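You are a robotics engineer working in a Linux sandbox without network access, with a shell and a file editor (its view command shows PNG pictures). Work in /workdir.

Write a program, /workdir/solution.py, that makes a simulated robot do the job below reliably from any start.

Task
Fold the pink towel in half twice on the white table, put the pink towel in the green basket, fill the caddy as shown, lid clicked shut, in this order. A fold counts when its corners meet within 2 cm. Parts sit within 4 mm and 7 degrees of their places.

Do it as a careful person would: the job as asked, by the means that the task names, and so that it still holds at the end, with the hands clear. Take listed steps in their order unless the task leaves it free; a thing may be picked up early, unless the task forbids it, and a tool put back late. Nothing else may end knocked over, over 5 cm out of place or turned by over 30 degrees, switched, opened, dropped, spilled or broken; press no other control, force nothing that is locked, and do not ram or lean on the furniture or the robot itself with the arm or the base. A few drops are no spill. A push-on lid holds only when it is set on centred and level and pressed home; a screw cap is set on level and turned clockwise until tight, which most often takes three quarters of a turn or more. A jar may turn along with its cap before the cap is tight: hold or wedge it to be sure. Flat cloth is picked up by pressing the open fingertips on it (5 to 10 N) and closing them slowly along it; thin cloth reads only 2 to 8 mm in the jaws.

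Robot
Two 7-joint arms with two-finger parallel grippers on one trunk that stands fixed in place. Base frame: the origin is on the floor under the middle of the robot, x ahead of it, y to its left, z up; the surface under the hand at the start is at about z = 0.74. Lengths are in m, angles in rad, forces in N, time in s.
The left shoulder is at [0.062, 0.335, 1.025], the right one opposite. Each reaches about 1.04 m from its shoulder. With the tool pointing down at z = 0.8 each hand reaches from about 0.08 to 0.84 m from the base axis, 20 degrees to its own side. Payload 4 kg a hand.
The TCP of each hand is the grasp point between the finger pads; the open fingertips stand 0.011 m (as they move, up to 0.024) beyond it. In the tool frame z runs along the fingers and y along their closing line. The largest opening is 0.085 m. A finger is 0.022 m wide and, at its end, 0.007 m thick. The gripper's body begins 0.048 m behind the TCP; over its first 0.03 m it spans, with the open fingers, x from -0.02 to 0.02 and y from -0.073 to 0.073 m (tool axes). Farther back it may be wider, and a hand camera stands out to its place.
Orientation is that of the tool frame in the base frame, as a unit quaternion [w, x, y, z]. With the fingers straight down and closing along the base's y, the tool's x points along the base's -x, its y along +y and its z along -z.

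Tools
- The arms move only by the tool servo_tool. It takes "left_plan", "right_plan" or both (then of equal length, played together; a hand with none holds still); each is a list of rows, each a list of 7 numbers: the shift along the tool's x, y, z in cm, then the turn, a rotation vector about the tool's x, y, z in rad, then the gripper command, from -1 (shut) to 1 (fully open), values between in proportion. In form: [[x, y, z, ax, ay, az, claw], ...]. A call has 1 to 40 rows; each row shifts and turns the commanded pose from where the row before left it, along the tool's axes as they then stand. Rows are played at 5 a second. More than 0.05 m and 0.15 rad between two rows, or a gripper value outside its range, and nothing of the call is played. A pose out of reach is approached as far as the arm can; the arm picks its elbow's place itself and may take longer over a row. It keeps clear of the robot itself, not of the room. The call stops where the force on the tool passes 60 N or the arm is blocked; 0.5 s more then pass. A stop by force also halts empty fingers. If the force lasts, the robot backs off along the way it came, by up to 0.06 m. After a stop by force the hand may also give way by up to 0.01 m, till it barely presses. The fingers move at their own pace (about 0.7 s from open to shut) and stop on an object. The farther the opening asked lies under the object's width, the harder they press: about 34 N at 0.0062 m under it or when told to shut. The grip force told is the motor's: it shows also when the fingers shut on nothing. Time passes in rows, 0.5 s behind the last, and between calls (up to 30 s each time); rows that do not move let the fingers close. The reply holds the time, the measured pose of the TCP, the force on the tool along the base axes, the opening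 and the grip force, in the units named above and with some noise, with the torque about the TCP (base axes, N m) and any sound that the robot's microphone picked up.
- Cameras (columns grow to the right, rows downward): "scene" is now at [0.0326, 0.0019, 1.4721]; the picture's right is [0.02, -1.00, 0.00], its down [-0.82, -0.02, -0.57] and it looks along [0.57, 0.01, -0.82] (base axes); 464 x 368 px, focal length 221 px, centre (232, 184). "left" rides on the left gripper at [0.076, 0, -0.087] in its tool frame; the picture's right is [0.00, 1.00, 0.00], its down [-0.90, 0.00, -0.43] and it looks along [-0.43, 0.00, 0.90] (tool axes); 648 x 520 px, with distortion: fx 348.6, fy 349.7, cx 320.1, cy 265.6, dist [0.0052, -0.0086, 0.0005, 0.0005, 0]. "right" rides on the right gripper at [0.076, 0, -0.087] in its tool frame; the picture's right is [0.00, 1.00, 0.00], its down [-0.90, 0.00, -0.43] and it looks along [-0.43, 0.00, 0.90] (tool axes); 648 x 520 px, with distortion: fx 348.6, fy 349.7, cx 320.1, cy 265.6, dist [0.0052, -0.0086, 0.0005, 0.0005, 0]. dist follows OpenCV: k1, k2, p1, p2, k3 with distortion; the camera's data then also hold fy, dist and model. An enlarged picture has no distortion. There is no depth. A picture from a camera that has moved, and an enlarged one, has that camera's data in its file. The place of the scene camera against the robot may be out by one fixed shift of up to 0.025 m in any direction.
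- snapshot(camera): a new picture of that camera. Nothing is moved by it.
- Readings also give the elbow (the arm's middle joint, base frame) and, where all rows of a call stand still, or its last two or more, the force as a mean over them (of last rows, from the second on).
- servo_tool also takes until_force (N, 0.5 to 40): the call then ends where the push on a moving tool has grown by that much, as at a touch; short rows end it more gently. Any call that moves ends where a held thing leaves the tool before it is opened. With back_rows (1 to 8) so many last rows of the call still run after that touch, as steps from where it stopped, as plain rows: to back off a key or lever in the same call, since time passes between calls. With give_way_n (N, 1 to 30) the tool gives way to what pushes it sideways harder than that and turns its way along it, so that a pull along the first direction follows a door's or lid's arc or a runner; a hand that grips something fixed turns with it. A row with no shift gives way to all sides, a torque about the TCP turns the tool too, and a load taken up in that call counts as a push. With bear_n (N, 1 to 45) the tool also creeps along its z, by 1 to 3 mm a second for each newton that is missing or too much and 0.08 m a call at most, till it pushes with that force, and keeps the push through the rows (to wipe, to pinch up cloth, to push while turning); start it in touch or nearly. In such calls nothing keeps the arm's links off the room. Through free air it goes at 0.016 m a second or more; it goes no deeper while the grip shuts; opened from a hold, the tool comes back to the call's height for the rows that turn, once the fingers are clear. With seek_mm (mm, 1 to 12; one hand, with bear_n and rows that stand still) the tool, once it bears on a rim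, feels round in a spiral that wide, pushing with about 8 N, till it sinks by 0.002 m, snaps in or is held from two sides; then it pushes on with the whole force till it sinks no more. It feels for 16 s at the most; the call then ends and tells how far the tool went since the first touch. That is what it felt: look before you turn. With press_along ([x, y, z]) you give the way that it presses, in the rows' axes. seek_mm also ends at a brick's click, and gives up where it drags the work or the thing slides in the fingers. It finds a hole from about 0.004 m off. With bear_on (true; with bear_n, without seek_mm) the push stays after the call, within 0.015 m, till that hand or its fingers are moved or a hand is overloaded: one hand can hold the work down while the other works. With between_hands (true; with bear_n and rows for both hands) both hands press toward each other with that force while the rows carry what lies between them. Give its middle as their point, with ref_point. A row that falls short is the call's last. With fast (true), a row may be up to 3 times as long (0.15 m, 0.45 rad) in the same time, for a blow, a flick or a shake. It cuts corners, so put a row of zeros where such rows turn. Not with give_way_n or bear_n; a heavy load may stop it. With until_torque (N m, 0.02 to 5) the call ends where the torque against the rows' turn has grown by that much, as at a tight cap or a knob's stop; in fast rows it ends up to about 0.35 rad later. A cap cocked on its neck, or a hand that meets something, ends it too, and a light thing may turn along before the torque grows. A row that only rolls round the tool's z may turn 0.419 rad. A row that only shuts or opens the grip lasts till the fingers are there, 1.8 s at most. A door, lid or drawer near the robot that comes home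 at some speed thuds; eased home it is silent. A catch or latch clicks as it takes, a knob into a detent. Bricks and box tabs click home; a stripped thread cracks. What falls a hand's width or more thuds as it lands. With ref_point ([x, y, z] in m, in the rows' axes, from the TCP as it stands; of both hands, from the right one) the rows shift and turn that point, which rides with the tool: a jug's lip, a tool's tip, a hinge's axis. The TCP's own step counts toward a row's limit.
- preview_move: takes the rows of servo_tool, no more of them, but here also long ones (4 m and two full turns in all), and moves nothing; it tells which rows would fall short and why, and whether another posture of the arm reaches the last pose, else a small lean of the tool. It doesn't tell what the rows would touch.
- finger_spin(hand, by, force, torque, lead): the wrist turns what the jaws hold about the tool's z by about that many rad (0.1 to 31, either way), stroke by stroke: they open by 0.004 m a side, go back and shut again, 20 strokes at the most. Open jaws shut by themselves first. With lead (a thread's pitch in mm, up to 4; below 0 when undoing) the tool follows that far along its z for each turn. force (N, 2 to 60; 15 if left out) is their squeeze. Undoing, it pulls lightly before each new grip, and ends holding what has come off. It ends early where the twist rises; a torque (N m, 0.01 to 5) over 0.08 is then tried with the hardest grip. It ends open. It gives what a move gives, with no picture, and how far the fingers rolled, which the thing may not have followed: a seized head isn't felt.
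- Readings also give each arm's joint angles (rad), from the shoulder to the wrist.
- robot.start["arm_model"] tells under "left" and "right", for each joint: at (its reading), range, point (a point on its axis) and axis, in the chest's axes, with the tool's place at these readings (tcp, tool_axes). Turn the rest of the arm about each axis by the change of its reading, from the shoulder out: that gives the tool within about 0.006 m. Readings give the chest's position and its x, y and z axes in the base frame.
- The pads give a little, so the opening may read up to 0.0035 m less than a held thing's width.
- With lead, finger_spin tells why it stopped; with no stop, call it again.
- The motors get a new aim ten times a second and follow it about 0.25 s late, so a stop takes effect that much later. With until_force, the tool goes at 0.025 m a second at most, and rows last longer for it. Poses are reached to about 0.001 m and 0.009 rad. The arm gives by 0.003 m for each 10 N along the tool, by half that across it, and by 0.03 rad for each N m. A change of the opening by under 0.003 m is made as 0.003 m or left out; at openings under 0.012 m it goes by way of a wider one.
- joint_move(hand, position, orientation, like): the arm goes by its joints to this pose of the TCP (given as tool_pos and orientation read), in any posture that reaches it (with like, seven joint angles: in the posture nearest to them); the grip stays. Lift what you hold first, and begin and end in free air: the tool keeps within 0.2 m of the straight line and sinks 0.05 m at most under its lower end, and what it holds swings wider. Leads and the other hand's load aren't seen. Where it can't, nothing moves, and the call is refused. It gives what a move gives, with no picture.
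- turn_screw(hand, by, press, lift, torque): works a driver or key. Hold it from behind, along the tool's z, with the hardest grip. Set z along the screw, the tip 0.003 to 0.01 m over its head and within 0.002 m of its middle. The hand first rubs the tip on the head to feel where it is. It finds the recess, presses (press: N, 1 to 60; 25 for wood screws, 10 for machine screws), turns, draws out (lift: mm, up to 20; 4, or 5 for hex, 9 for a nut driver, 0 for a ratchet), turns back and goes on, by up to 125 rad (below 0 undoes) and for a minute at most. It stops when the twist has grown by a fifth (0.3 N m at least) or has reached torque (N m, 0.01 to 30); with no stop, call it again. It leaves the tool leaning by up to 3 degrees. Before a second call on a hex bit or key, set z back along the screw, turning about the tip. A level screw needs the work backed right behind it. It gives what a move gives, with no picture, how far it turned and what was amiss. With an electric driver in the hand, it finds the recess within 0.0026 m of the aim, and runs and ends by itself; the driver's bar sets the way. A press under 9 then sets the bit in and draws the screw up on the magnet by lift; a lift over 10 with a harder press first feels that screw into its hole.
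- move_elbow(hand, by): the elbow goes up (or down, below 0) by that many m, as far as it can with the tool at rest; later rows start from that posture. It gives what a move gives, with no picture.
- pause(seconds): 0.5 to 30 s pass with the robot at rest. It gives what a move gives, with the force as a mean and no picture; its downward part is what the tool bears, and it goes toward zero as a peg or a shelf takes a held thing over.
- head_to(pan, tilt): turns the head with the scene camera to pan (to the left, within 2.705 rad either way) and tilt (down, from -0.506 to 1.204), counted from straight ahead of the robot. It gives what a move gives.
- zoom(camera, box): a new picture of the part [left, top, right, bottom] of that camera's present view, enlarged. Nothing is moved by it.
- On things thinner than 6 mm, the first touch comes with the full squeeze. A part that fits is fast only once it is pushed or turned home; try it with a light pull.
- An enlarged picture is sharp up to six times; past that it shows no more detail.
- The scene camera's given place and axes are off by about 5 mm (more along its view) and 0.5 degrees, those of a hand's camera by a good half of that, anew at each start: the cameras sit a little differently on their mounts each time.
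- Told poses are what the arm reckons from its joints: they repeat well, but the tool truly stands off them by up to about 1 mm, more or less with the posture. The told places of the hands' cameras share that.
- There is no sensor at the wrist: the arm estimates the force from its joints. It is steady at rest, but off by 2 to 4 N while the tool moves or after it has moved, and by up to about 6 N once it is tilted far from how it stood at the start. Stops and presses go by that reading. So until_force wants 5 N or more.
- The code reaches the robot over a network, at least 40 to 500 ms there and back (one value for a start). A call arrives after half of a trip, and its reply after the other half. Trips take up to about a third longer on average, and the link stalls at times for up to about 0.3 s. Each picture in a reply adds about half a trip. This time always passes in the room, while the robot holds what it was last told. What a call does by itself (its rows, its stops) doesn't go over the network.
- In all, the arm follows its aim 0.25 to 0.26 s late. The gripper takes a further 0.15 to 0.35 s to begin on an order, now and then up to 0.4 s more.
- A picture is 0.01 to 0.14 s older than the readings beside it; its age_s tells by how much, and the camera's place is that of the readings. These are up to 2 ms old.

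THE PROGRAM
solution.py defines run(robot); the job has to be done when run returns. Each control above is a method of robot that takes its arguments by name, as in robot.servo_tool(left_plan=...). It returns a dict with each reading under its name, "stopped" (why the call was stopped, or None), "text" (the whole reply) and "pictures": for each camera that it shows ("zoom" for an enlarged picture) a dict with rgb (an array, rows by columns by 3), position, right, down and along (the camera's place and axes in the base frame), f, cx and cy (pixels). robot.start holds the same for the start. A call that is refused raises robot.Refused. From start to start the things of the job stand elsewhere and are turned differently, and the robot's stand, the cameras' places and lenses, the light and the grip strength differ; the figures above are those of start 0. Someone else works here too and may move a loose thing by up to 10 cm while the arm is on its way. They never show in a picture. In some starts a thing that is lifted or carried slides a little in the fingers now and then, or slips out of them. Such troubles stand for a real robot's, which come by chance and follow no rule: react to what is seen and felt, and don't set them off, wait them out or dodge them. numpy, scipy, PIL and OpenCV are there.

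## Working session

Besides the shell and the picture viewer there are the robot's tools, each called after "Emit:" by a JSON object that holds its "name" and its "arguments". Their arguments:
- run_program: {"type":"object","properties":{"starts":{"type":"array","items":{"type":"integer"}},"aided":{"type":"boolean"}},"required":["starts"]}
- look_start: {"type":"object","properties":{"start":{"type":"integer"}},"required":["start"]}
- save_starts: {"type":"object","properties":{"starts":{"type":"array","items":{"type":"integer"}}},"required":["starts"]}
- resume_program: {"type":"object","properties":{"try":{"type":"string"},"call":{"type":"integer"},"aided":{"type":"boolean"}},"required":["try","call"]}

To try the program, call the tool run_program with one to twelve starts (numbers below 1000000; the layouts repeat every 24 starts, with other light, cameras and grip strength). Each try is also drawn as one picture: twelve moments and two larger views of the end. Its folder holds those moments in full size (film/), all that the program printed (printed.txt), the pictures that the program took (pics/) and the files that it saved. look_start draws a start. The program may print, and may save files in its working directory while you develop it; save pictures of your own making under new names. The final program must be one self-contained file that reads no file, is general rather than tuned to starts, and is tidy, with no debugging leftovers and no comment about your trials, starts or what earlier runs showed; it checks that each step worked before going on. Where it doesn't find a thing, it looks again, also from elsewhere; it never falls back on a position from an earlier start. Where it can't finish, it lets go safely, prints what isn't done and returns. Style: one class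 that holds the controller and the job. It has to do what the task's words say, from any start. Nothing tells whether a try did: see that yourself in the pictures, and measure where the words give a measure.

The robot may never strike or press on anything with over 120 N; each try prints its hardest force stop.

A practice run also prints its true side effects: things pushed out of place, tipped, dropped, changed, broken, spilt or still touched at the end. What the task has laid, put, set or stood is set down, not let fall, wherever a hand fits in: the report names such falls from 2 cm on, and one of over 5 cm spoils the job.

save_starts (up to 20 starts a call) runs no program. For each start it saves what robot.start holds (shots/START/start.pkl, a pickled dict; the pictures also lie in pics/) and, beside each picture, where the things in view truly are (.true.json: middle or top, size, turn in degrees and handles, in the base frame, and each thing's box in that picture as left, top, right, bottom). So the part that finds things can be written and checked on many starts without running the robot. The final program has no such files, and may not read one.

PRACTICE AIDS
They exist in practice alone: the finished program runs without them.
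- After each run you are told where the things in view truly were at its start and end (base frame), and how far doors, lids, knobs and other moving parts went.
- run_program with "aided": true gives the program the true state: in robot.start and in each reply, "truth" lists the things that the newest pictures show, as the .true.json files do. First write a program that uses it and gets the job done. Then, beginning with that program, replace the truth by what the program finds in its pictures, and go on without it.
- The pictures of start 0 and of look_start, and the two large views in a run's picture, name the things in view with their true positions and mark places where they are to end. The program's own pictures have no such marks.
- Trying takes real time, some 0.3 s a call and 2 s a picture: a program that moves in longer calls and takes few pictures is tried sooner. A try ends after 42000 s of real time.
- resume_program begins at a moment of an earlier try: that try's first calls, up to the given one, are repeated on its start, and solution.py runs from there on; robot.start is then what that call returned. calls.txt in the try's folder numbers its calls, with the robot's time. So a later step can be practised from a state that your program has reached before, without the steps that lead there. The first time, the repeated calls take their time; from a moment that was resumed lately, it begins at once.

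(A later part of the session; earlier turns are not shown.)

View /workdir/tmp/m.png

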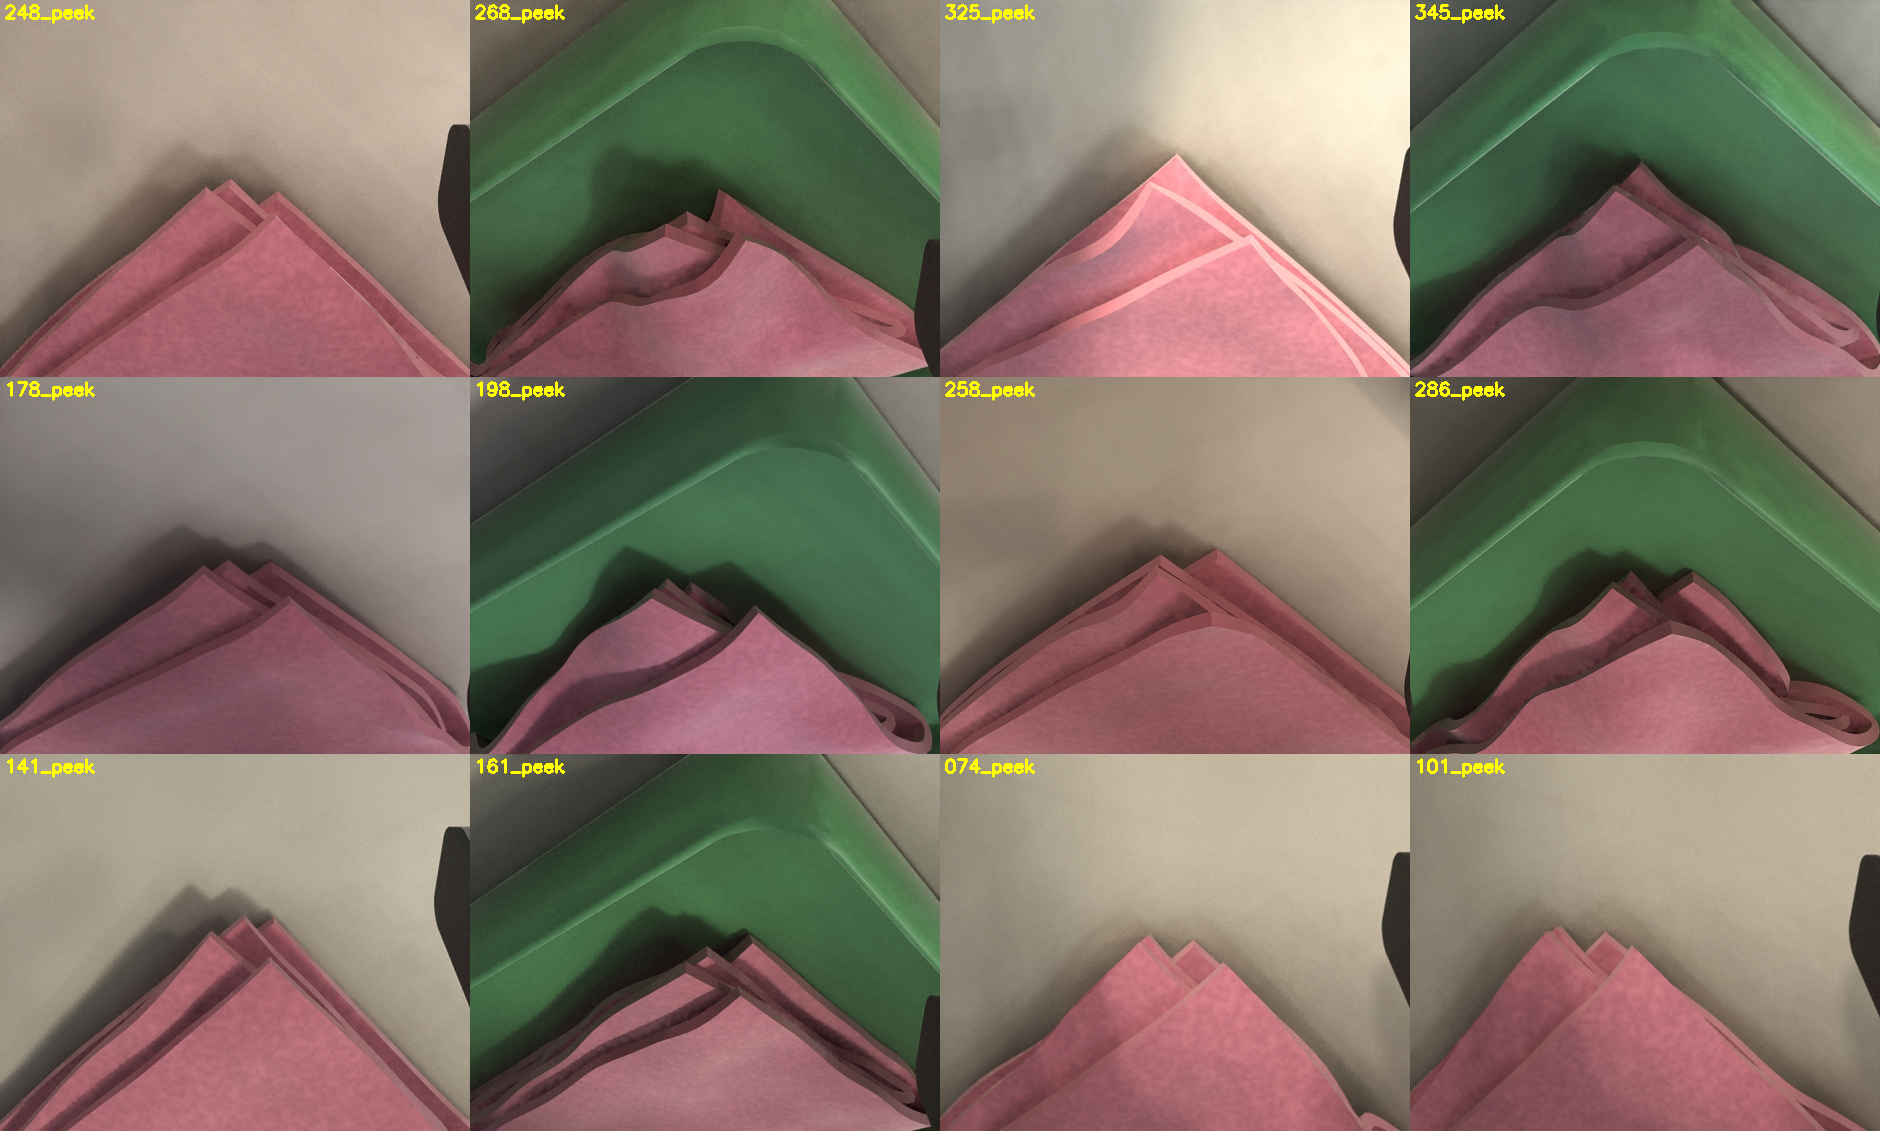

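```bash
cd /workdir; wc -l src/*; cat src/a_head.py src/e_towel.py
```

```text
   76 src/a_head.py
   38 src/b1_view.py
  130 src/b2_things.py
  300 src/b3_see.py
  116 src/b4_cloth.py
  186 src/c_motion.py
   92 src/d_look.py
  424 src/e_towel.py
  322 src/f_parts.py
   35 src/g_whole.py
    2 src/z_run.py
 1721 total
"""Folds the pink towel twice, puts it into the green basket and fills the wash caddy."""
import itertools
import math
import re
from types import SimpleNamespace

import cv2
import numpy as np
from scipy import ndimage, optimize
from scipy.spatial.transform import Rotation

HANDS = ("left", "right")
OTHER = {"left": "right", "right": "left"}
SIDE = {"left": 1.0, "right": -1.0}
UP = np.array([0.0, 0.0, 1.0])

# The robot.
FULL_OPENING = 0.085
WRIST_TO_TCP = 0.3095
UPPER_ARM = 0.4208
FOREARM = 0.3143
WRIST_SPAN = (0.25, 0.715)
EASY_SPAN = 0.3
WRIST_BEND = 1.98
WRIST_ROLL = 2.85
CAMERA_PLACE = np.array([0.076, 0.0, -0.087])
TRAVEL_Z = 0.99


def unit(v):
    v = np.asarray(v, float)
    return v / max(np.linalg.norm(v), 1e-12)


def wrap(angle, period=2 * math.pi):
    return (angle + period / 2) % period - period / 2


def heading(v):
    return math.atan2(v[1], v[0])


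def way(angle):
    return np.array([math.cos(angle), math.sin(angle)])


def across(v):
    return np.array([-v[1], v[0]])


def at(xy, z):
    return np.array([xy[0], xy[1], z], float)


def turn(vector):
    return Rotation.from_rotvec(vector).as_matrix()


def turn_vector(matrix):
    return Rotation.from_matrix(matrix).as_rotvec()


def tool_axes(yaw, lean=(0.0, 0.0)):
    """A downward tool whose camera stands out towards yaw; lean swings the fingers that way (rad)."""
    return turn([lean[1], -lean[0], 0]) @ turn([0, 0, yaw]) @ np.diag([1.0, -1.0, -1.0])


def yaw_and_lean(axes):
    lean = unit(axes[:2, 2]) * math.acos(np.clip(-axes[2, 2], -1, 1))
    return heading((turn([-lean[1], lean[0], 0]) @ axes)[:, 0]), lean


def claw(opening):
    return float(np.clip(2 * opening / FULL_OPENING - 1, -1, 1))


    # ------------------------------------------------------------------ the towel

    def in_lane(self, ahead, aside=0.0):
        return np.array([self.lane.front + ahead, self.lane.middle[1] + aside])

    def see_towel(self, z=CLOTH_Z):
        """The towel's outline and corners in a new picture of the scene camera; it looks further afield if need be."""
        for half in (0.26, 0.5):
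            self.view = self.overview(self.lane.middle, half)
            outline, corners = towel_in(self.view, self.lane.middle, half + 0.06, z)
            if outline is not None and area(outline) > 0.008 and np.abs(outline.mean(0) - self.lane.middle).max() < half:
                return outline, corners
        raise RuntimeError("the towel is not to be seen")

    def cloth_pose(self, hand, tips, inward, lean=0.15):
        """A waypoint of a hand that holds a corner, from which the cloth runs towards the heading inward."""
        return self.reaching(hand, tips, inward + self.facing[hand], lean * way(inward))

    def edge_poses(self, middle, z, span, inward=0.0, splay=math.pi / 4):
        """Waypoints of both hands with an edge between them, from which the cloth runs towards the heading inward."""
        return {hand: self.cloth_pose(hand, at(middle + SIDE[hand] * span / 2 * across(way(inward)), z),
                                      inward - SIDE[hand] * max(splay, 0.4 * self.facing[hand])) for hand in HANDS}

    def holds(self, hand):
        return self.opening[hand] == 0 and self.gap(hand) > HELD_GAP

    def carry(self, waypoints, step=0.035):
        """Leads the hands that hold the towel through waypoints, each given by hand, and checks their hold."""
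        stop = self.follow({hand: [waypoint[hand] for waypoint in waypoints] for hand in waypoints[0]}, step)
        if not all(self.holds(hand) for hand in waypoints[0]):
            raise RuntimeError("the towel slipped")
        if stop:
            raise RuntimeError(f"the towel could not be carried: {stop}")

    def let_go(self, *hands, width=0.05):
        """Opens the hands slowly, one after the other, and lifts them off the cloth."""
        for hand in hands:
            place = self.pose(hand)[0]
            self.follow({hand: [(place + 2e-4 * (1 + row) * UP, None, max(opening, self.gap(hand)))
                                for row, opening in enumerate(np.arange(0.012, width + 0.001, 0.005))]}, rest=1)
        self.follow({hand: [(self.pose(hand)[0] + 0.06 * UP, None, None)] for hand in hands}, step=0.025)

    def astride(self, hand, corner, grab, height):
        """A waypoint with the open fingers on both sides of a corner, turned against it no more than the arm needs."""
        spot = corner.tip + grab.bite * corner.inward
        for angle in (0.0, 0.2, -0.2, 0.4, -0.4, 0.6, -0.6, 0.0):
            inward = way(heading(corner.inward) + angle)
            place, axes, _ = self.reaching(hand, at(spot, TABLE_Z), heading(inward) + self.facing[hand],
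                                           grab.leans[hand] * inward, grab.width, inward)
            tilt = axes[:2, 2] @ inward
            if self.posture(hand, place, axes)[1] <= 0 and abs(tilt) < 0.6:
                break
        tips = at(spot + 0.03 * max(tilt, 0) * inward, grab.depth + 0.011 * abs(tilt))
        if height:
            return self.reaching(hand, tips + height * UP, *yaw_and_lean(axes), grab.width)
        return tips - fingertip(grab.width) * axes[:, 2], axes, grab.width

    def seen_anew(self, hand, corner, z):
        """The corner as the hand's own camera shows it."""
        def unlike(other):
            return np.linalg.norm(other.tip - corner.tip) + 0.05 * np.linalg.norm(other.inward - corner.inward)

        found = towel_in(self.picture(hand), corner.tip, 0.17, z)[1]
        if not found or min(map(unlike, found)) > 0.13:
            raise RuntimeError("the towel's corner is gone")
        return min(found, key=unlike)

    def gather(self, hands, grab):
        """Shuts the fingers slowly along the table; two hands draw together by what they gather of their edge."""
        starts, width = {hand: self.pose(hand) for hand in hands}, grab.width
        openings = [*np.arange(width - 0.005, 0.011, -0.005), 0.0, 0.0, 0.0]
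        paths = {hand: [] for hand in hands}
        for hand, (place, axes) in starts.items():
            closer = grab.bite / 2 * unit((starts[OTHER[hand]][0] - place) * [1, 1, 0]) if len(hands) == 2 else np.zeros(3)
            for lagging, opening in zip([width, width] + openings, openings):
                back = (fingertip(lagging) - fingertip(width)) * axes[:, 2] + 1e-4 * len(paths[hand]) * axes[:, 0]
                paths[hand].append((place - back + grab.ease * UP + closer * (1 - opening / width), None, opening))
        for first in range(0, len(openings), 6):
            self.follow({hand: path[first:first + 6] for hand, path in paths.items()}, rest=2 * (first + 6 >= len(openings)))

    def come_over(self, corners, grab):
        """Brings the hands over their corners from their own sides, so that the arms keep clear of each other."""
        for hand, corner in corners.items():
            place, axes, _ = self.astride(hand, corner, grab, 0.09)
            apart = 0.06 * unit(corner.tip - corners[OTHER[hand]].tip) if len(corners) == 2 else np.zeros(2)
            if hand == "right" and self.holds("left"):
                apart[1] -= np.clip(corner.tip[1] - self.lane.right - 0.1, 0, 0.15)
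            self.swing(hand, place + at(apart, 0), axes)
            if apart[1] < -0.07:
                self.move(hand, place + at(apart, 0.03), axes)

    def take_corners(self, corners, grab, look=True):
        """Takes a corner of the towel in each of the given hands, with as many layers as the grab is meant for."""
        self.come_over(corners, grab)
        grab = SimpleNamespace(**vars(grab))
        for attempt in range(3):
            for glance in range(3):
                self.follow({hand: [self.astride(hand, corner, grab, 0.09)] for hand, corner in corners.items()})
                before = corners
                corners = {hand: self.seen_anew(hand, corner, grab.level) if look else corner
                           for hand, corner in before.items()}
                errors = [corners[hand].tip - before[hand].tip for hand in corners]
                if look and attempt == glance == 0:
                    self.scene_errors += [self.scene_shift + error for error in errors if np.linalg.norm(error) < 0.04]
                    self.scene_shift = np.median(self.scene_errors or [self.scene_shift], axis=0)
                if np.linalg.norm(errors, axis=1).max() < 0.03:
                    break
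            self.follow({hand: [self.astride(hand, corner, grab, 0.035)] for hand, corner in corners.items()})
            self.follow({hand: [self.astride(hand, corner, grab, 0)] for hand, corner in corners.items()},
                        step=0.005, until_force=grab.force)
            if all(self.tips(hand)[2] < grab.ceiling for hand in corners):
                self.gather(list(corners), grab)
            gaps = [self.gap(hand) for hand in corners]
            least, most = grab.gaps if attempt < 2 else (HELD_GAP, 0.03)
            if least < min(gaps) and max(gaps) < most:
                self.bite.update({hand: grab.bite for hand in corners})
                return
            self.let_go(*corners, width=grab.width)
            if most < max(gaps) < 0.03:
                grab.ease += 0.003
            else:
                grab.ease, grab.bite, grab.width = grab.ease / 3, grab.bite + 0.004, min(grab.width + 0.008, 0.084)
        raise RuntimeError("the towel's corner could not be gripped")

    def lift_towel(self, hint=None):
        """Hangs the towel from the left hand, by its flattest corner at the front right or near a hinted place."""
        def doubt(corner):
            distance = corner.tip.sum() if hint is None else np.linalg.norm(corner.tip - hint)
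            return corner.flaw / 0.0007 + abs(corner.angle - 1.54) / 0.2 + distance / 0.06

        tried = []
        for attempt in range(5):
            self.park(*HANDS)
            outline, corners = self.see_towel()
            corners = [corner for corner in corners if all(math.dist(corner.tip, tip) > 0.03 for tip in tried)]
            try:
                if attempt >= 2 or not corners:
                    corner = SimpleNamespace(tip=outline.mean(0) + [0, GRABS["top"].bite], inward=way(-math.pi / 2))
                    return self.lift_by(corner, GRABS["top"], outline.mean(0), look=False)
                corner = min(corners, key=doubt)
                tried.append(corner.tip)
                return self.lift_by(corner, GRABS["first"], outline.mean(0))
            except RuntimeError as setback:
                print("Trying again:", setback)
                self.hands_free()
        raise RuntimeError("the towel could not be lifted")

    def lift_by(self, corner, grab, middle, look=True):
        grab = SimpleNamespace(**vars(grab))
        self.facing["left"] = math.pi * (abs(self.roll("left", at(corner.tip, 0.8), tool_axes(heading(corner.inward)))) > 2.55)
        while grab.bite < 0.05 and (corner.tip + grab.bite * corner.inward)[1] < self.lane.right + 0.02:
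            grab.bite += 0.005
        self.take_corners({"left": corner}, grab, look)
        self.hang_aside(middle)

    def hang_aside(self, middle):
        """Lifts the towel over its middle, and then out of the right hand's way."""
        tips, inward = self.tips("left"), yaw_and_lean(self.pose("left")[1])[0] - self.facing["left"]
        self.carry([{"left": self.cloth_pose("left", place, angle, 0.0)} for place, angle in (
            (at(tips[:2] + 0.3 * (middle - tips[:2]), max(tips[2], 0.87)), inward), (at(middle, 1.08), inward),
            (at(self.in_lane(0.08, 0.05), 1.19), -math.pi / 2), (at(self.in_lane(0.08, 0.22), 1.19), -math.pi / 2))],
            0.045)

    def trail(self, length):
        """Drags the towel, which hangs down that far, to the left over the table; gives its outline and its corners."""
        self.park("right")
        self.carry([{"left": self.cloth_pose("left", at(self.in_lane(0.12, aside * length - 0.11), TABLE_Z + up * length),
                                             -math.pi / 2, 0.0)}
                    for aside, up in ((0, 1.09), (0, 1), (0.27, 0.89), (0.89, 0.47))], 0.04)
        return self.see_towel()

    def opposite_corner(self, other_end):
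        """Lays out the corner opposite the one by which the towel hangs; while it hangs by none, takes its other end."""
        for _ in range(5):
            outline, corners = self.trail(HANGING_LENGTH)
            corners = sorted((corner for corner in corners if corner.angle < 2.0 and corner.tip[1] < self.lane.middle[1] + 0.1),
                             key=lambda corner: corner.tip[1])
            lengths = [math.dist(at(corner.tip, CLOTH_Z), self.tips("left")) + self.bite["left"] for corner in corners]
            if lengths and lengths[0] > max([0.36] + [length + 0.03 for length in lengths[1:]]) and not other_end:
                return corners[0]
            end, other_end = outline[np.argmin(outline[:, 1])], False
            if end[1] > self.lane.middle[1] + 0.04:
                length = math.dist(at(end, CLOTH_Z), self.tips("left")) + 0.03
                self.hang_aside(self.in_lane(0.12, 0.1))
                outline = self.trail(length)[0]
                end = outline[np.argmin(outline[:, 1])]
            self.carry([{"left": self.cloth_pose("left", at(self.tips("left")[:2] + [0, 0.03], 0.795), -math.pi / 2, 0.0)}])
            self.let_go("left")
            self.lift_towel(end)
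        raise RuntimeError("the towel's opposite corner does not lie free")

    def hang_anew(self):
        """After a setback, hangs the towel from the left hand again; a folded one by its top layer's corner."""
        if self.holds("right") or self.tips("right")[2] < TRAVEL_Z:
            self.follow({"right": [(None, None, max(0.04, self.gap("right")))]}, rest=2)
            self.shift("right", [-0.01, -0.05, 0.06], step=0.025)
        self.park("right")
        corner, self.stack = self.stack, None
        if self.holds("left"):
            self.hang_aside(self.in_lane(0.12))
        elif corner is not None:
            self.lift_by(corner, GRABS["top"], corner.tip + 0.1 * corner.inward, look=False)
        else:
            self.lift_towel()

    def spread_out(self, opposite):
        """From the towel hanging by one corner, by way of a triangle, to the towel lying open."""
        self.facing["right"] = 0.0
        self.take_corners({"right": opposite}, GRABS["single"])
        span = np.linalg.norm(TOWEL) - sum(self.bite.values()) - 0.004
        stations = [(0.11, 0.88, 0.82), (0.08, 0.99, 0.9), (-0.01, 0.975, 1), (0.01, 0.94, 1)]
        for _ in range(2):
            self.carry([self.edge_poses(self.in_lane(ahead, span / 2 - 0.15) + self.nearer(), z, share * span,
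                                        splay=math.pi / 2)
                        for ahead, z, share in stations + [(0.24, 0.8, 1), (0.26, 0.79, 1)]])
            hand, corner = self.upper_corner()
            if corner is not None:
                self.let_go(hand)
                self.facing[hand] = 0.0
                self.take_corners({hand: corner}, GRABS["single"])
                return self.hang_and_lay()
            edge = max(-0.1, 0.24 - self.lane.front - self.nearer()[0])
            stations = [(0.16, 0.99, 0.95), (edge, 0.99, 1), (edge, 0.925, 1), (0.0, 0.92, 1)]
        raise RuntimeError("the towel did not open into a triangle")

    def nearer(self):
        """By how much the triangle is laid off the lane, so that the right hand reaches its free corners."""
        arm = self.in_lane(0.13, 0.075) - self.shoulder["right"][:2]
        return -max(np.linalg.norm(arm) - 0.79, 0) * unit(arm)

    def upper_corner(self):
        """The hand at the end of the long edge of the triangle's upper flap, and that flap's free corner, if it shows."""
        found = [(0.005, None, None)]
        for corner, hand in itertools.product(self.see_towel()[1], HANDS):
            edge = self.tips(hand)[:2] - corner.tip
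            lengths = [np.linalg.norm(self.tips(end)[:2] - corner.tip) + self.bite[end] for end in (hand, OTHER[hand])]
            if np.abs(lengths - TOWEL + 0.015).sum() < 0.07:
                found.append((crease(self.view, corner.tip + 0.35 * edge, corner.tip + 0.65 * edge), hand, corner))
        return max(found, key=lambda candidate: candidate[0])[1:]

    def span(self):
        """How far apart the hands are when a short edge is straight between them."""
        return TOWEL[1] - 0.72 * sum(self.bite.values()) - 0.011

    def hang_and_lay(self):
        """Lifts the towel by the short edge between the hands and lays it down till it lies flat and free.

        Drawn away from the robot it shows its other edge; drawn back, the edge between the hands lies flat too.
        """
        def through(*stations):
            return [self.edge_poses(self.in_lane(ahead), z, self.span()) for ahead, z in stations]

        for _ in range(3):
            left, right = (self.tips(hand)[:2] for hand in HANDS)
            middle, inward = (left + right) / 2, heading(left - right) - math.pi / 2
            start = min(np.linalg.norm(left - right), self.span())
            self.carry([self.edge_poses(middle + 0.02 * way(inward), 0.83, start, inward),
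                        self.edge_poses((middle + self.in_lane(0.15)) / 2, 0.96, start, inward / 2)]
                       + through((0.12, 1.11), (-0.03, 1.11), (-0.02, 1.07), (0.285, 0.835)))
            left, right = self.near_corners()
            if left is not None and (left.tip[0] + right.tip[0]) / 2 < self.in_lane(0.085)[0]:
                break
        else:
            raise RuntimeError("the towel does not come to lie flat")
        self.carry(through((0.2, 0.97), (0.22, 1.1), (0.35, 1.1)))
        self.call("pause", seconds=1.0)
        self.carry(through((0.345, 1.07), (0.22, 0.985), (0.05, 0.83), (0.0, 0.768)), 0.03)
        self.let_go("right", "left")

    def near_corners(self):
        """The left and the right corner of the open towel's near edge, if that lies flat."""
        corners = self.see_towel()[1]
        left, right = (min((corner for corner in corners if abs(corner.angle - math.pi / 2) < 0.35
                            and corner.inward @ way(-SIDE[hand] * math.pi / 4) > 0.8),
                           key=lambda corner: corner.tip[0], default=None) for hand in HANDS)
        if left is None or right is None or abs(math.dist(left.tip, right.tip) - TOWEL[1]) > 0.025:
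            return None, None
        return left, right

    def rectangle(self, middle, shape):
        """The corners of the towel, which has to lie as a rectangle of that shape; counter-clockwise from the near left.

        It takes two pictures with the hand turned differently, so that the way its camera sits cancels out.
        """
        self.park("right")
        found, turns = [], []
        for yaw in (0.4, -math.pi / 2):
            picture = self.look("left", at(middle + [0.2 * shape.size[0], 0], shape.level), 0.16 + 0.7 * max(shape.size), yaw)
            fit, even = rectangle_in(picture, middle, shape)
            if not even:
                raise RuntimeError("the towel does not lie as an even rectangle")
            middle = fit[:2]
            found.append(fit)
            turns.append(np.exp(1j * yaw_and_lean(self.pose("left")[1])[0]))
        places = np.array(found)[:, :2] @ [1, 1j]
        middle = (places[0] * turns[1] - places[1] * turns[0]) / (turns[1] - turns[0])
        return placed(standing([middle.real, middle.imag], 0, np.mean(found, 0)[2]),
                      np.array([[-1, 1, 0], [-1, -1, 0], [1, -1, 0], [1, 1, 0]]) * at(shape.size / 2, 0))[:, :2]

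    def fold(self, plan, corners):
        """Pinches the towel across its middle, lifts it so that both halves hang, and lays these down on each other.

        They are drawn towards the robot as they come down. The fingers point along the table while the ends land, as
        far as the arms allow, so that the lower layers don't fall behind round a bend. Each hand leans towards its
        shoulder, so that its wrist bends in the plane of its arm.
        """
        grab = SimpleNamespace(**vars(plan.grab))
        end = self.crease_place(plan)
        grab.leans = {hand: np.clip(0.05 + SIDE[hand] * heading(end + [plan.hanging, SIDE[hand] * plan.aside]
                                                                - self.shoulder[hand][:2]), -0.4, 0) for hand in HANDS}
        path = [self.crease_poses(plan, grab, at(end + [back * plan.hanging, 0], 0.755 + up * plan.hanging),
                                  0.0, lean) for (back, up), lean in zip(LAYING, plan.leans)]
        bend = np.mean([math.atan2(-waypoint["left"][1][2, 2], waypoint["left"][1][0, 2]) for waypoint in path[1:3]])
        ahead = heading(corners[2:].mean(0) - corners[:2].mean(0))
        middle = corners.mean(0) + (plan.lead + LAG_PER_LEAN * bend) * way(ahead)
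        self.facing, self.stack = {hand: 0.0 for hand in HANDS}, None
        outward = {hand: SIDE[hand] * across(way(ahead)) for hand in HANDS}
        self.take_corners({hand: SimpleNamespace(tip=middle + plan.aside * outward[hand], inward=outward[hand])
                           for hand in HANDS}, grab, look=False)
        self.carry([self.crease_poses(plan, grab, at(middle, z), ahead, 0.0) for z in (0.8, 0.78 + plan.hanging)]
                   + path[:1], 0.02)
        self.call("pause", seconds=1.0)
        self.carry(path[1:], 0.02)
        starts = {hand: self.pose(hand) for hand in HANDS}
        self.follow({hand: [(place + (0.006 + 1e-4 * row) * UP, None, self.gap(hand) + 0.022) for row in range(3)]
                     + [(place - 0.05 * axes[:, 2], None, None)] for hand, (place, axes) in starts.items()}, step=0.01)

    def crease_place(self, plan):
        """Where a fold's crease comes to lie: far enough from the shoulders, as long as the towel stays in the lane."""
        return self.in_lane(np.clip(0.52 - self.lane.front, plan.end, LANE_DEPTH - LAYING[0][0] * plan.hanging))

    def crease_poses(self, plan, grab, middle, ahead, lean):
        """Waypoints of the hands that hold a crease; their fingers point ahead by lean, or as far as the arms allow."""
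        yaws = {hand: ahead + SIDE[hand] * math.pi / 2 for hand in HANDS}
        tips = {hand: middle + at(plan.aside * way(yaws[hand]), 0) for hand in HANDS}
        poses = {hand: self.reaching(hand, tips[hand], yaw, grab.leans[hand] * way(yaw), along=way(yaw))
                 for hand, yaw in yaws.items()}
        for lean in np.arange(0.05, lean + 0.01, 0.05):
            axes = {hand: tool_axes(yaws[hand], lean * way(ahead)) @ turn([0, grab.leans[hand], 0]) for hand in HANDS}
            leant = {hand: (tips[hand] - fingertip(0) * axes[hand][:, 2], axes[hand], 0.0) for hand in HANDS}
            if min(np.linalg.norm(self.wrist(hand, *leant[hand][:2])) for hand in HANDS) < EASY_SPAN:
                break
            if max(self.posture(hand, *leant[hand][:2])[1] for hand in HANDS) <= 0:
                poses = leant
        return poses

    def turn_round(self, middle):
        """Turns the halved towel on the table by a quarter turn, under the open fingertips."""
        self.park("right")
        start = self.reaching("left", at(middle, 0.8), 0.0, opening=FULL_OPENING)
        self.swing("left", *start)
        self.move("left", *start)
        self.move("left", *self.reaching("left", at(middle, 0.747), 0.0, opening=FULL_OPENING), step=0.005, until_force=7)
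        self.follow({"left": [self.reaching("left", self.tips("left"), -yaw, opening=FULL_OPENING)
                              for yaw in np.linspace(0, math.pi / 2, 17)[1:]]}, rest=1)
        self.shift("left", 0.05 * UP, step=0.015)

    def corner_view(self, corner):
        """A picture from straight above a corner of the folded towel."""
        place, axes, _ = self.reaching("left", at(corner.tip + [0, 0.075], 0.86), -math.pi / 2, opening=FULL_OPENING)
        self.swing("left", place, axes, FULL_OPENING)
        self.move("left", place, axes)
        return self.picture("left")

    def check_corners(self, corner, limit):
        """Finds the folded towel's open corner near a place, and checks that its layers meet there."""
        for _ in range(2):
            picture, before = self.corner_view(corner), corner.tip
            for reach in (0.045, 0.015):
                ahead, over = way(heading(corner.inward) + math.pi / 4), way(heading(corner.inward) + 3 * math.pi / 4)
                left = border(picture, corner.tip + 0.01 * ahead, corner.tip + 0.1 * ahead, reach, 0.753)
                near = border(picture, corner.tip - 0.13 * over, corner.tip - 0.01 * over, reach, 0.753)
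                if left is None or near is None:
                    raise RuntimeError("the folded towel's edges are not to be seen")
                ways = unit(left[1] - left[0]), unit(near[0] - near[1])
                along = np.linalg.solve(np.column_stack([ways[0], -ways[1]]), near[0] - left[0])[0]
                corner = SimpleNamespace(tip=left[0] + along * ways[0], inward=unit(ways[0] + ways[1]))
            if math.dist(corner.tip, before) < 0.02:
                break
        self.stack = corner
        return corner

    def fold_and_stow(self):
        """Folds the towel twice and lays it into the basket; after any setback it is hung up and spread out again."""
        self.lift_towel()
        self.move_caddy()
        unopened = 0
        for attempt in range(10):
            try:
                if attempt:
                    self.hang_anew()
                unopened += 1
                self.spread_out(self.opposite_corner(other_end=unopened % 3 == 0))
                unopened = 0
                return self.fold_twice()
            except (RuntimeError, self.robot.Refused) as setback:
                print("Starting again with the towel:", setback)
        raise RuntimeError("the towel is not folded")

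    def fold_twice(self):
        self.fold(FIRST_FOLD, self.rectangle(self.in_lane(0.16), OPEN))
        middle = self.crease_place(FIRST_FOLD) + [0.072, 0]
        self.turn_round(middle)
        corners = self.rectangle(middle, HALVED)
        self.stack = corner_at(corners, 2)
        self.fold(SECOND_FOLD, corners)
        self.stack = corner_at(self.rectangle(self.crease_place(SECOND_FOLD) + [0.05, 0], QUARTERED), 2)
        corner = self.check_corners(self.stack, 0.02)
        self.find_basket(self.basket[0])
        self.check_corners(self.put_in_basket(corner), 0.02)

    def put_in_basket(self, corner):
        """Carries the folded towel by its four corners and lays it into the basket; gives where these then lie."""
        middle, _, yaw = self.basket
        self.facing["left"], self.stack = math.pi, None
        self.take_corners({"left": corner}, GRABS["stack"], look=False)
        tips, inward = self.tips("left"), yaw + 0.75 * math.pi
        end = placed(standing(middle, 0, yaw), [0.062, -0.07, 0])[:2] + self.bite["left"] * way(inward)
        self.carry([{"left": self.reaching("left", at(place, z), angle + math.pi)} for place, z, angle in (
            (tips[:2], 0.8, heading(corner.inward)), (tips[:2] + 0.04 * corner.inward, 0.95, inward),
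            (end + 0.11 * way(inward), 0.95, inward), (end + 0.11 * way(inward), 0.9, inward),
            (end + 0.02 * way(inward), 0.8, inward), (end, tips[2] + 0.006, inward))], 0.025)
        self.let_go("left", width=GRABS["stack"].width)
        return SimpleNamespace(tip=end - self.bite["left"] * way(inward), inward=way(inward))
```

```bash
cd /workdir; cat dev/tw.py dev/h12.py; cat tmp/lib.py; cat dev/build.sh
```

```text
def K(s): return np.array(s.known['pink towel']['own_corners'])
def name_corners(s):
    c=K(s); o=np.argsort(-c[:,1]); l=sorted(o[:2],key=lambda i:c[i,2]); pair={0:1,1:0,2:3,3:2}
    s.ids=[l[0],l[1],pair[l[1]],pair[l[0]]]
def spread(c): return max(math.dist(a[:2],b[:2]) for a in c for b in c)
def report(s,tag):
    c=K(s)[s.ids]
    if tag=='fold1': s.log('##',tag,'D-A',((c[1]-c[0])*1000).round(),'C-B',((c[2]-c[3])*1000).round(),'AB %.0f'%(1000*math.dist(c[0],c[3])))
    else: s.log('##',tag,'A',c[0],'D C B',*[((x-c[0])*1000).round() for x in c[1:]],'spread %.0f'%(1000*spread(c)))
    return c
RUN=int(os.getcwd().split('/')[-1].split('_')[0]) if os.getcwd().split('/')[-1][:3].isdigit() else 0
def state9(s):
    s.lane=SimpleNamespace(left=.2035,right=-.205,front=.395,middle=np.array([.545,.0335])); s.basket=(np.array([.505,.336]),np.array([.218,.247]),.07); s.scene_shift=np.array([.003,.006])
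def framed(s,tag,inward):
    c=K(s)[s.ids]; R=turn([0,0,-inward])[:2,:2]
    s.log('##',tag,'A',c[0],'(in,left) D C B',*[(np.append(R@(x-c[0])[:2],x[2]-c[0][2])*1000).round() for x in c[1:]],'spread %.0f'%(1000*spread(c)))
def state0(s):
    s.lane=SimpleNamespace(left=.1814,right=-.1678,front=.3682,middle=np.array([.5182,-.0052])); s.basket=(np.array([.4766,.3131]),np.array([.2167,.2461]),-.083); s.scene_shift=np.array([-0.021,0.002])
    s.bite={h:0.016 for h in HANDS}
def peek(s,target,yaw,elev,dist,lean=0.0):
    """camera on the side yaw of the target"""
    axes=tool_axes(yaw,-lean*way(yaw)); cam=target+dist*at(math.cos(elev)*way(yaw),math.sin(elev))
    tips=cam-axes@(CAMERA_PLACE-[0,0,fingertip(FULL_OPENING)])
    w=s.reaching('left',tips,yaw,-lean*way(yaw),FULL_OPENING)
    if s.tips('left')[2]<0.95 and abs(wrap(yaw_and_lean(s.pose('left')[1])[0]-yaw))<1.2: s.move('left',*w)
    else: s.swing('left',*w); s.move('left',*w)
    place,axes=s.pose('left'); d=(target-place)@axes-CAMERA_PLACE; z=d@[-0.43,0,0.9]
    u,v=320+349*d[1]/z,265+349*(d@[-0.9,0,-0.43])/z; u,v=np.clip(u,120,528),np.clip(v,96,424)
    s.call('zoom',camera='left',box=[float(u-120),float(v-96),float(u+120),float(v+96)])
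def rect_err(s,r,tag):
    c=K(s); s.log('##',tag,'seen-true',*[((min(r,key=lambda p:math.dist(p,x[:2]))-x[:2])*1000).round() for x in c[s.ids]],'sides',(np.linalg.norm(r-np.roll(r,1,0),axis=1)*1000).round())
def name_flat(s):
    c=K(s); o=np.argsort(c[:,0]); l=max(o[:2],key=lambda i:c[i,1]); s.ids=[l,3-l,3-(l^1),l^1]   # A near left (inner), D far left (outer), C far right (outer), B near right
    s.log('## flat',*c[s.ids])
def state21(s):
    s.lane=SimpleNamespace(left=.1797,right=-.23,front=.4163,middle=np.array([.5663,-.0203])); s.basket=(np.array([.525,.3171]),np.array([.2175,.2466]),.1419); s.scene_shift=np.array([-0.0141,0.0079])
    s.bite={h:0.016 for h in HANDS}
def stacked(s,tag,yaw):
    """offsets in the stack's frame (x toward the open edge, y toward the second crease)"""
    c=K(s)[s.ids]; R=turn([0,0,-yaw])[:2,:2]; v=[np.append(R@(x-c[0])[:2],x[2]-c[0][2])*1000 for x in c]
    s.log('##',tag,'yaw %.0f'%math.degrees(yaw),'A',c[0],'D C B',*[x.round() for x in v[1:]],'C-B',(v[2]-v[3])[:2].round(),'spread %.0f'%(1000*spread(c)))
def watch_folds(s,peeks=True):
    rect,fold,check=s.rectangle,s.fold,s.check_corners
    def rect2(middle,shape):
        r=None
        try: r=rect(middle,shape)
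        finally:
            if shape is OPEN: name_flat(s)
            elif shape is HALVED: report(s,'fold1')
            else: stacked(s,'fold2',0.33 if r is None else heading(r[2]-r[1]))
        rect_err(s,r,'rect'); return r
    def check2(c,limit):
        try: c=check(c,limit)
        finally:
            if c.tip[1]>s.lane.left: stacked(s,'basket',heading(c.inward)-0.75*math.pi)
        if peeks:
            out=heading(-c.inward); t=at(c.tip+0.008*c.inward,0.755)
            peek(s,t,-math.pi/2,1.55,0.2)
            for yaw,elev,dist in ((out,0.85,0.2),): peek(s,t,yaw,elev,dist,0.25)
        return c
    s.rectangle=rect2; s.check_corners=check2
def pairs(s,tag,snap=True):
    if snap: s.snap()
    c=K(s)[s.ids]; A,D,C,B=c; d=lambda p,q:'%s=%.0f'%(fmt(((p-q)*1000).round()),1000*math.dist(p[:2],q[:2]))
    s.log('##',tag,'gap',s.gap('left'),'A',((A-s.tips('left'))*1000).round(),'A-D',d(A,D),'B-C',d(B,C),'B-A',d(B,A),'C-D',d(C,D),'spread %.0f'%(1000*spread(c)))
def reach(s,tag):
    s.snap(); c=K(s)[s.ids]; p=s.tips('left')-0.025*s.pose('left')[1][:,2]; r=np.linalg.norm(c-p,axis=1)*1000
    s.log('##',tag,'gap',s.gap('left'),'ADCB',*[(x*1000).round() for x in c-s.tips('left')],'A-D %.0f B-C %.0f C-D %.0f'%(r[0]-r[1],r[3]-r[2],r[2]-r[1]))
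def top_view(s,yaw=-math.pi/2):
    s.look('left',at(K(s)[:,:2].mean(0)*0.5+0.5*np.array(s.known['pink towel']['centre'][:2]),0.755),0.26,yaw)
def run(robot):
    s=Dev(robot); s.log('layout',s.layout)
    rect,check,again,lift,towel=s.rectangle,s.check_corners,s.hang_anew,s.lift_towel,s.fold_and_stow
    def rect2(middle,shape):
        r=None
        try: r=rect(middle,shape)
        finally:
            if shape is OPEN: name_flat(s); s.log('## parity',s.ids[0])
            elif shape is HALVED: report(s,'fold1')
            else: pairs(s,'fold2',False)
        rect_err(s,r,'rect'); return r
    def check2(c,limit):
        try: c=check(c,limit)
        finally:
            if c.tip[1]>s.lane.left: pairs(s,'basket',False)
        peek(s,at(c.tip+0.008*c.inward,0.755),heading(-c.inward),0.7,0.2,0.35)
        return c
    def timed(f):
        def g(*a,**k):
            if time.time()-s.t0>LIMIT: raise SystemError('enough')
            return f(*a,**k)
        return g
    def towel2():
        try: towel()
        except SystemError: s.log('## towel given up')
    fill=s.fill
    def fill2(key):
        if time.time()-s.t0>LIMIT+3300: raise SystemError('enough')
        fill(key)
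    s.rectangle=rect2; s.check_corners=check2; s.hang_anew=timed(again); s.lift_towel=timed(lift); s.fold_and_stow=towel2; s.fill=fill2
    guarded(s,s.work)
    if s.caddy is not None:
        s.look('right',s.caddy[0]+0.05*UP,0.35,0.0)
        for key in s.filled: s.log('FINAL',key,s.err(key,seated(PARTS[key],s.caddy)))
LIMIT=5400
import sys,glob,pickle,json,os
sys.path.insert(0,'/workdir/tmp')
src=''.join(open(f).read() for f in sorted(glob.glob('/workdir/src/[a-y]*_*.py')))
exec(compile(src,'src','exec'))
np.set_printoptions(precision=4,suppress=True,linewidth=200)
def load(n):
    n=n.rsplit('.',1)[0] if n.endswith(('.png','.pkl')) else n
    c,truth,poses,cam=pickle.load(open(n+'.pkl','rb')); c=dict(c); c['rgb']=np.ascontiguousarray(cv2.imread(n+'.png')[:,:,::-1]); return c,truth,poses,cam
def TT(truth,name):
    for t in truth or []:
        if t['name']==name and ('centre' in t or 'table' in name): return t
def save(n,rgb): cv2.imwrite(n,np.ascontiguousarray(rgb[:,:,::-1]) if rgb.ndim==3 else rgb)
def mont(ims,cols,w=None):
    ims=[np.dstack([i]*3) if i.ndim==2 else i for i in ims]
    if w: ims=[cv2.resize(i,(w,int(i.shape[0]*w/i.shape[1])),interpolation=cv2.INTER_AREA) for i in ims]
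    H=max(i.shape[0] for i in ims); W=max(i.shape[1] for i in ims); rows=-(-len(ims)//cols); o=np.zeros((rows*H,cols*W,3),np.uint8)
    for k,i in enumerate(ims): o[k//cols*H:k//cols*H+i.shape[0],k%cols*W:k%cols*W+i.shape[1]]=i
    return o
def label(im,t,y=14,c=(255,255,0)):
    im=np.ascontiguousarray(im); cv2.putText(im,str(t),(3,y),0,0.5,c,1,cv2.LINE_AA); return im
NAMES={'dish':'blue soap dish','soap':'yellow soap','lid':'soap dish lid','mug':'red tooth mug','tube':'toothpaste tube','comb':'wooden comb','brush':'orange toothbrush'}
_mv={}
def gap_at(n,hand):
    d=n.split('/my/')[0]; k=int(n.split('/my/')[1].split('_')[0])
    if d not in _mv:
        L=[]; f=open(d+'/moves.pkl','rb')
        while True:
            try: L.append(pickle.load(f))
            except EOFError: break
        _mv[d]=L
    return [m for m in _mv[d] if m[0]<k][-1][4][hand+'_opening']
def view(n,mount=None):
    p,truth,poses,cam=load(n); p=prepared(p if mount is None else remounted(p,mount)); p['truth']=truth; p['poses']=poses; p['file']=n
    if cam!='scene': p['gap']=gap_at(n,cam); p=hidden(p,[placed(poses[cam],b) for b in fingers(p['gap'])],5)
    return p
def tpose(truth,key):
    t=TT(truth,NAMES.get(key,'wash caddy'))
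    if t is None: return None
    P=standing(t['centre'],t['foot_top_z'][0],math.radians(t['yaw']))
    return (placed(P,[0,0.0025,0]),P[1]) if key=='brush' else P
def draw(p,items):
    im=p['rgb'].copy(); im[p['open']<0.5]=im[p['open']<0.5]//2+np.array([60,0,60],np.uint8)
    for key,pose in items:
        if pose is None: continue
        if key=='caddy':
            for u,v in project(p,placed(pose,CADDY_EDGES[0])): cv2.circle(im,(int(u*8),int(v*8)),6,(255,0,0),-1,cv2.LINE_AA,3)
        else:
            for pc in PARTS[key].pieces: cv2.polylines(im,[cv2.convexHull((project(p,placed(pose,pc))*8).astype(np.int32))],True,(0,255,255),1,cv2.LINE_AA,3)
    return im
def yaw_of(pose): return heading(pose[1][:,0])
#!/bin/bash
cd /workdir; if [ $# -gt 0 ]; then (cat src/[a-y]*_*.py dev/dbg.py; echo "TAG='$(date +%s)'"; cat "$@") > solution.py; else cat src/*.py > solution.py; fi; python3 -m py_compile solution.py
```

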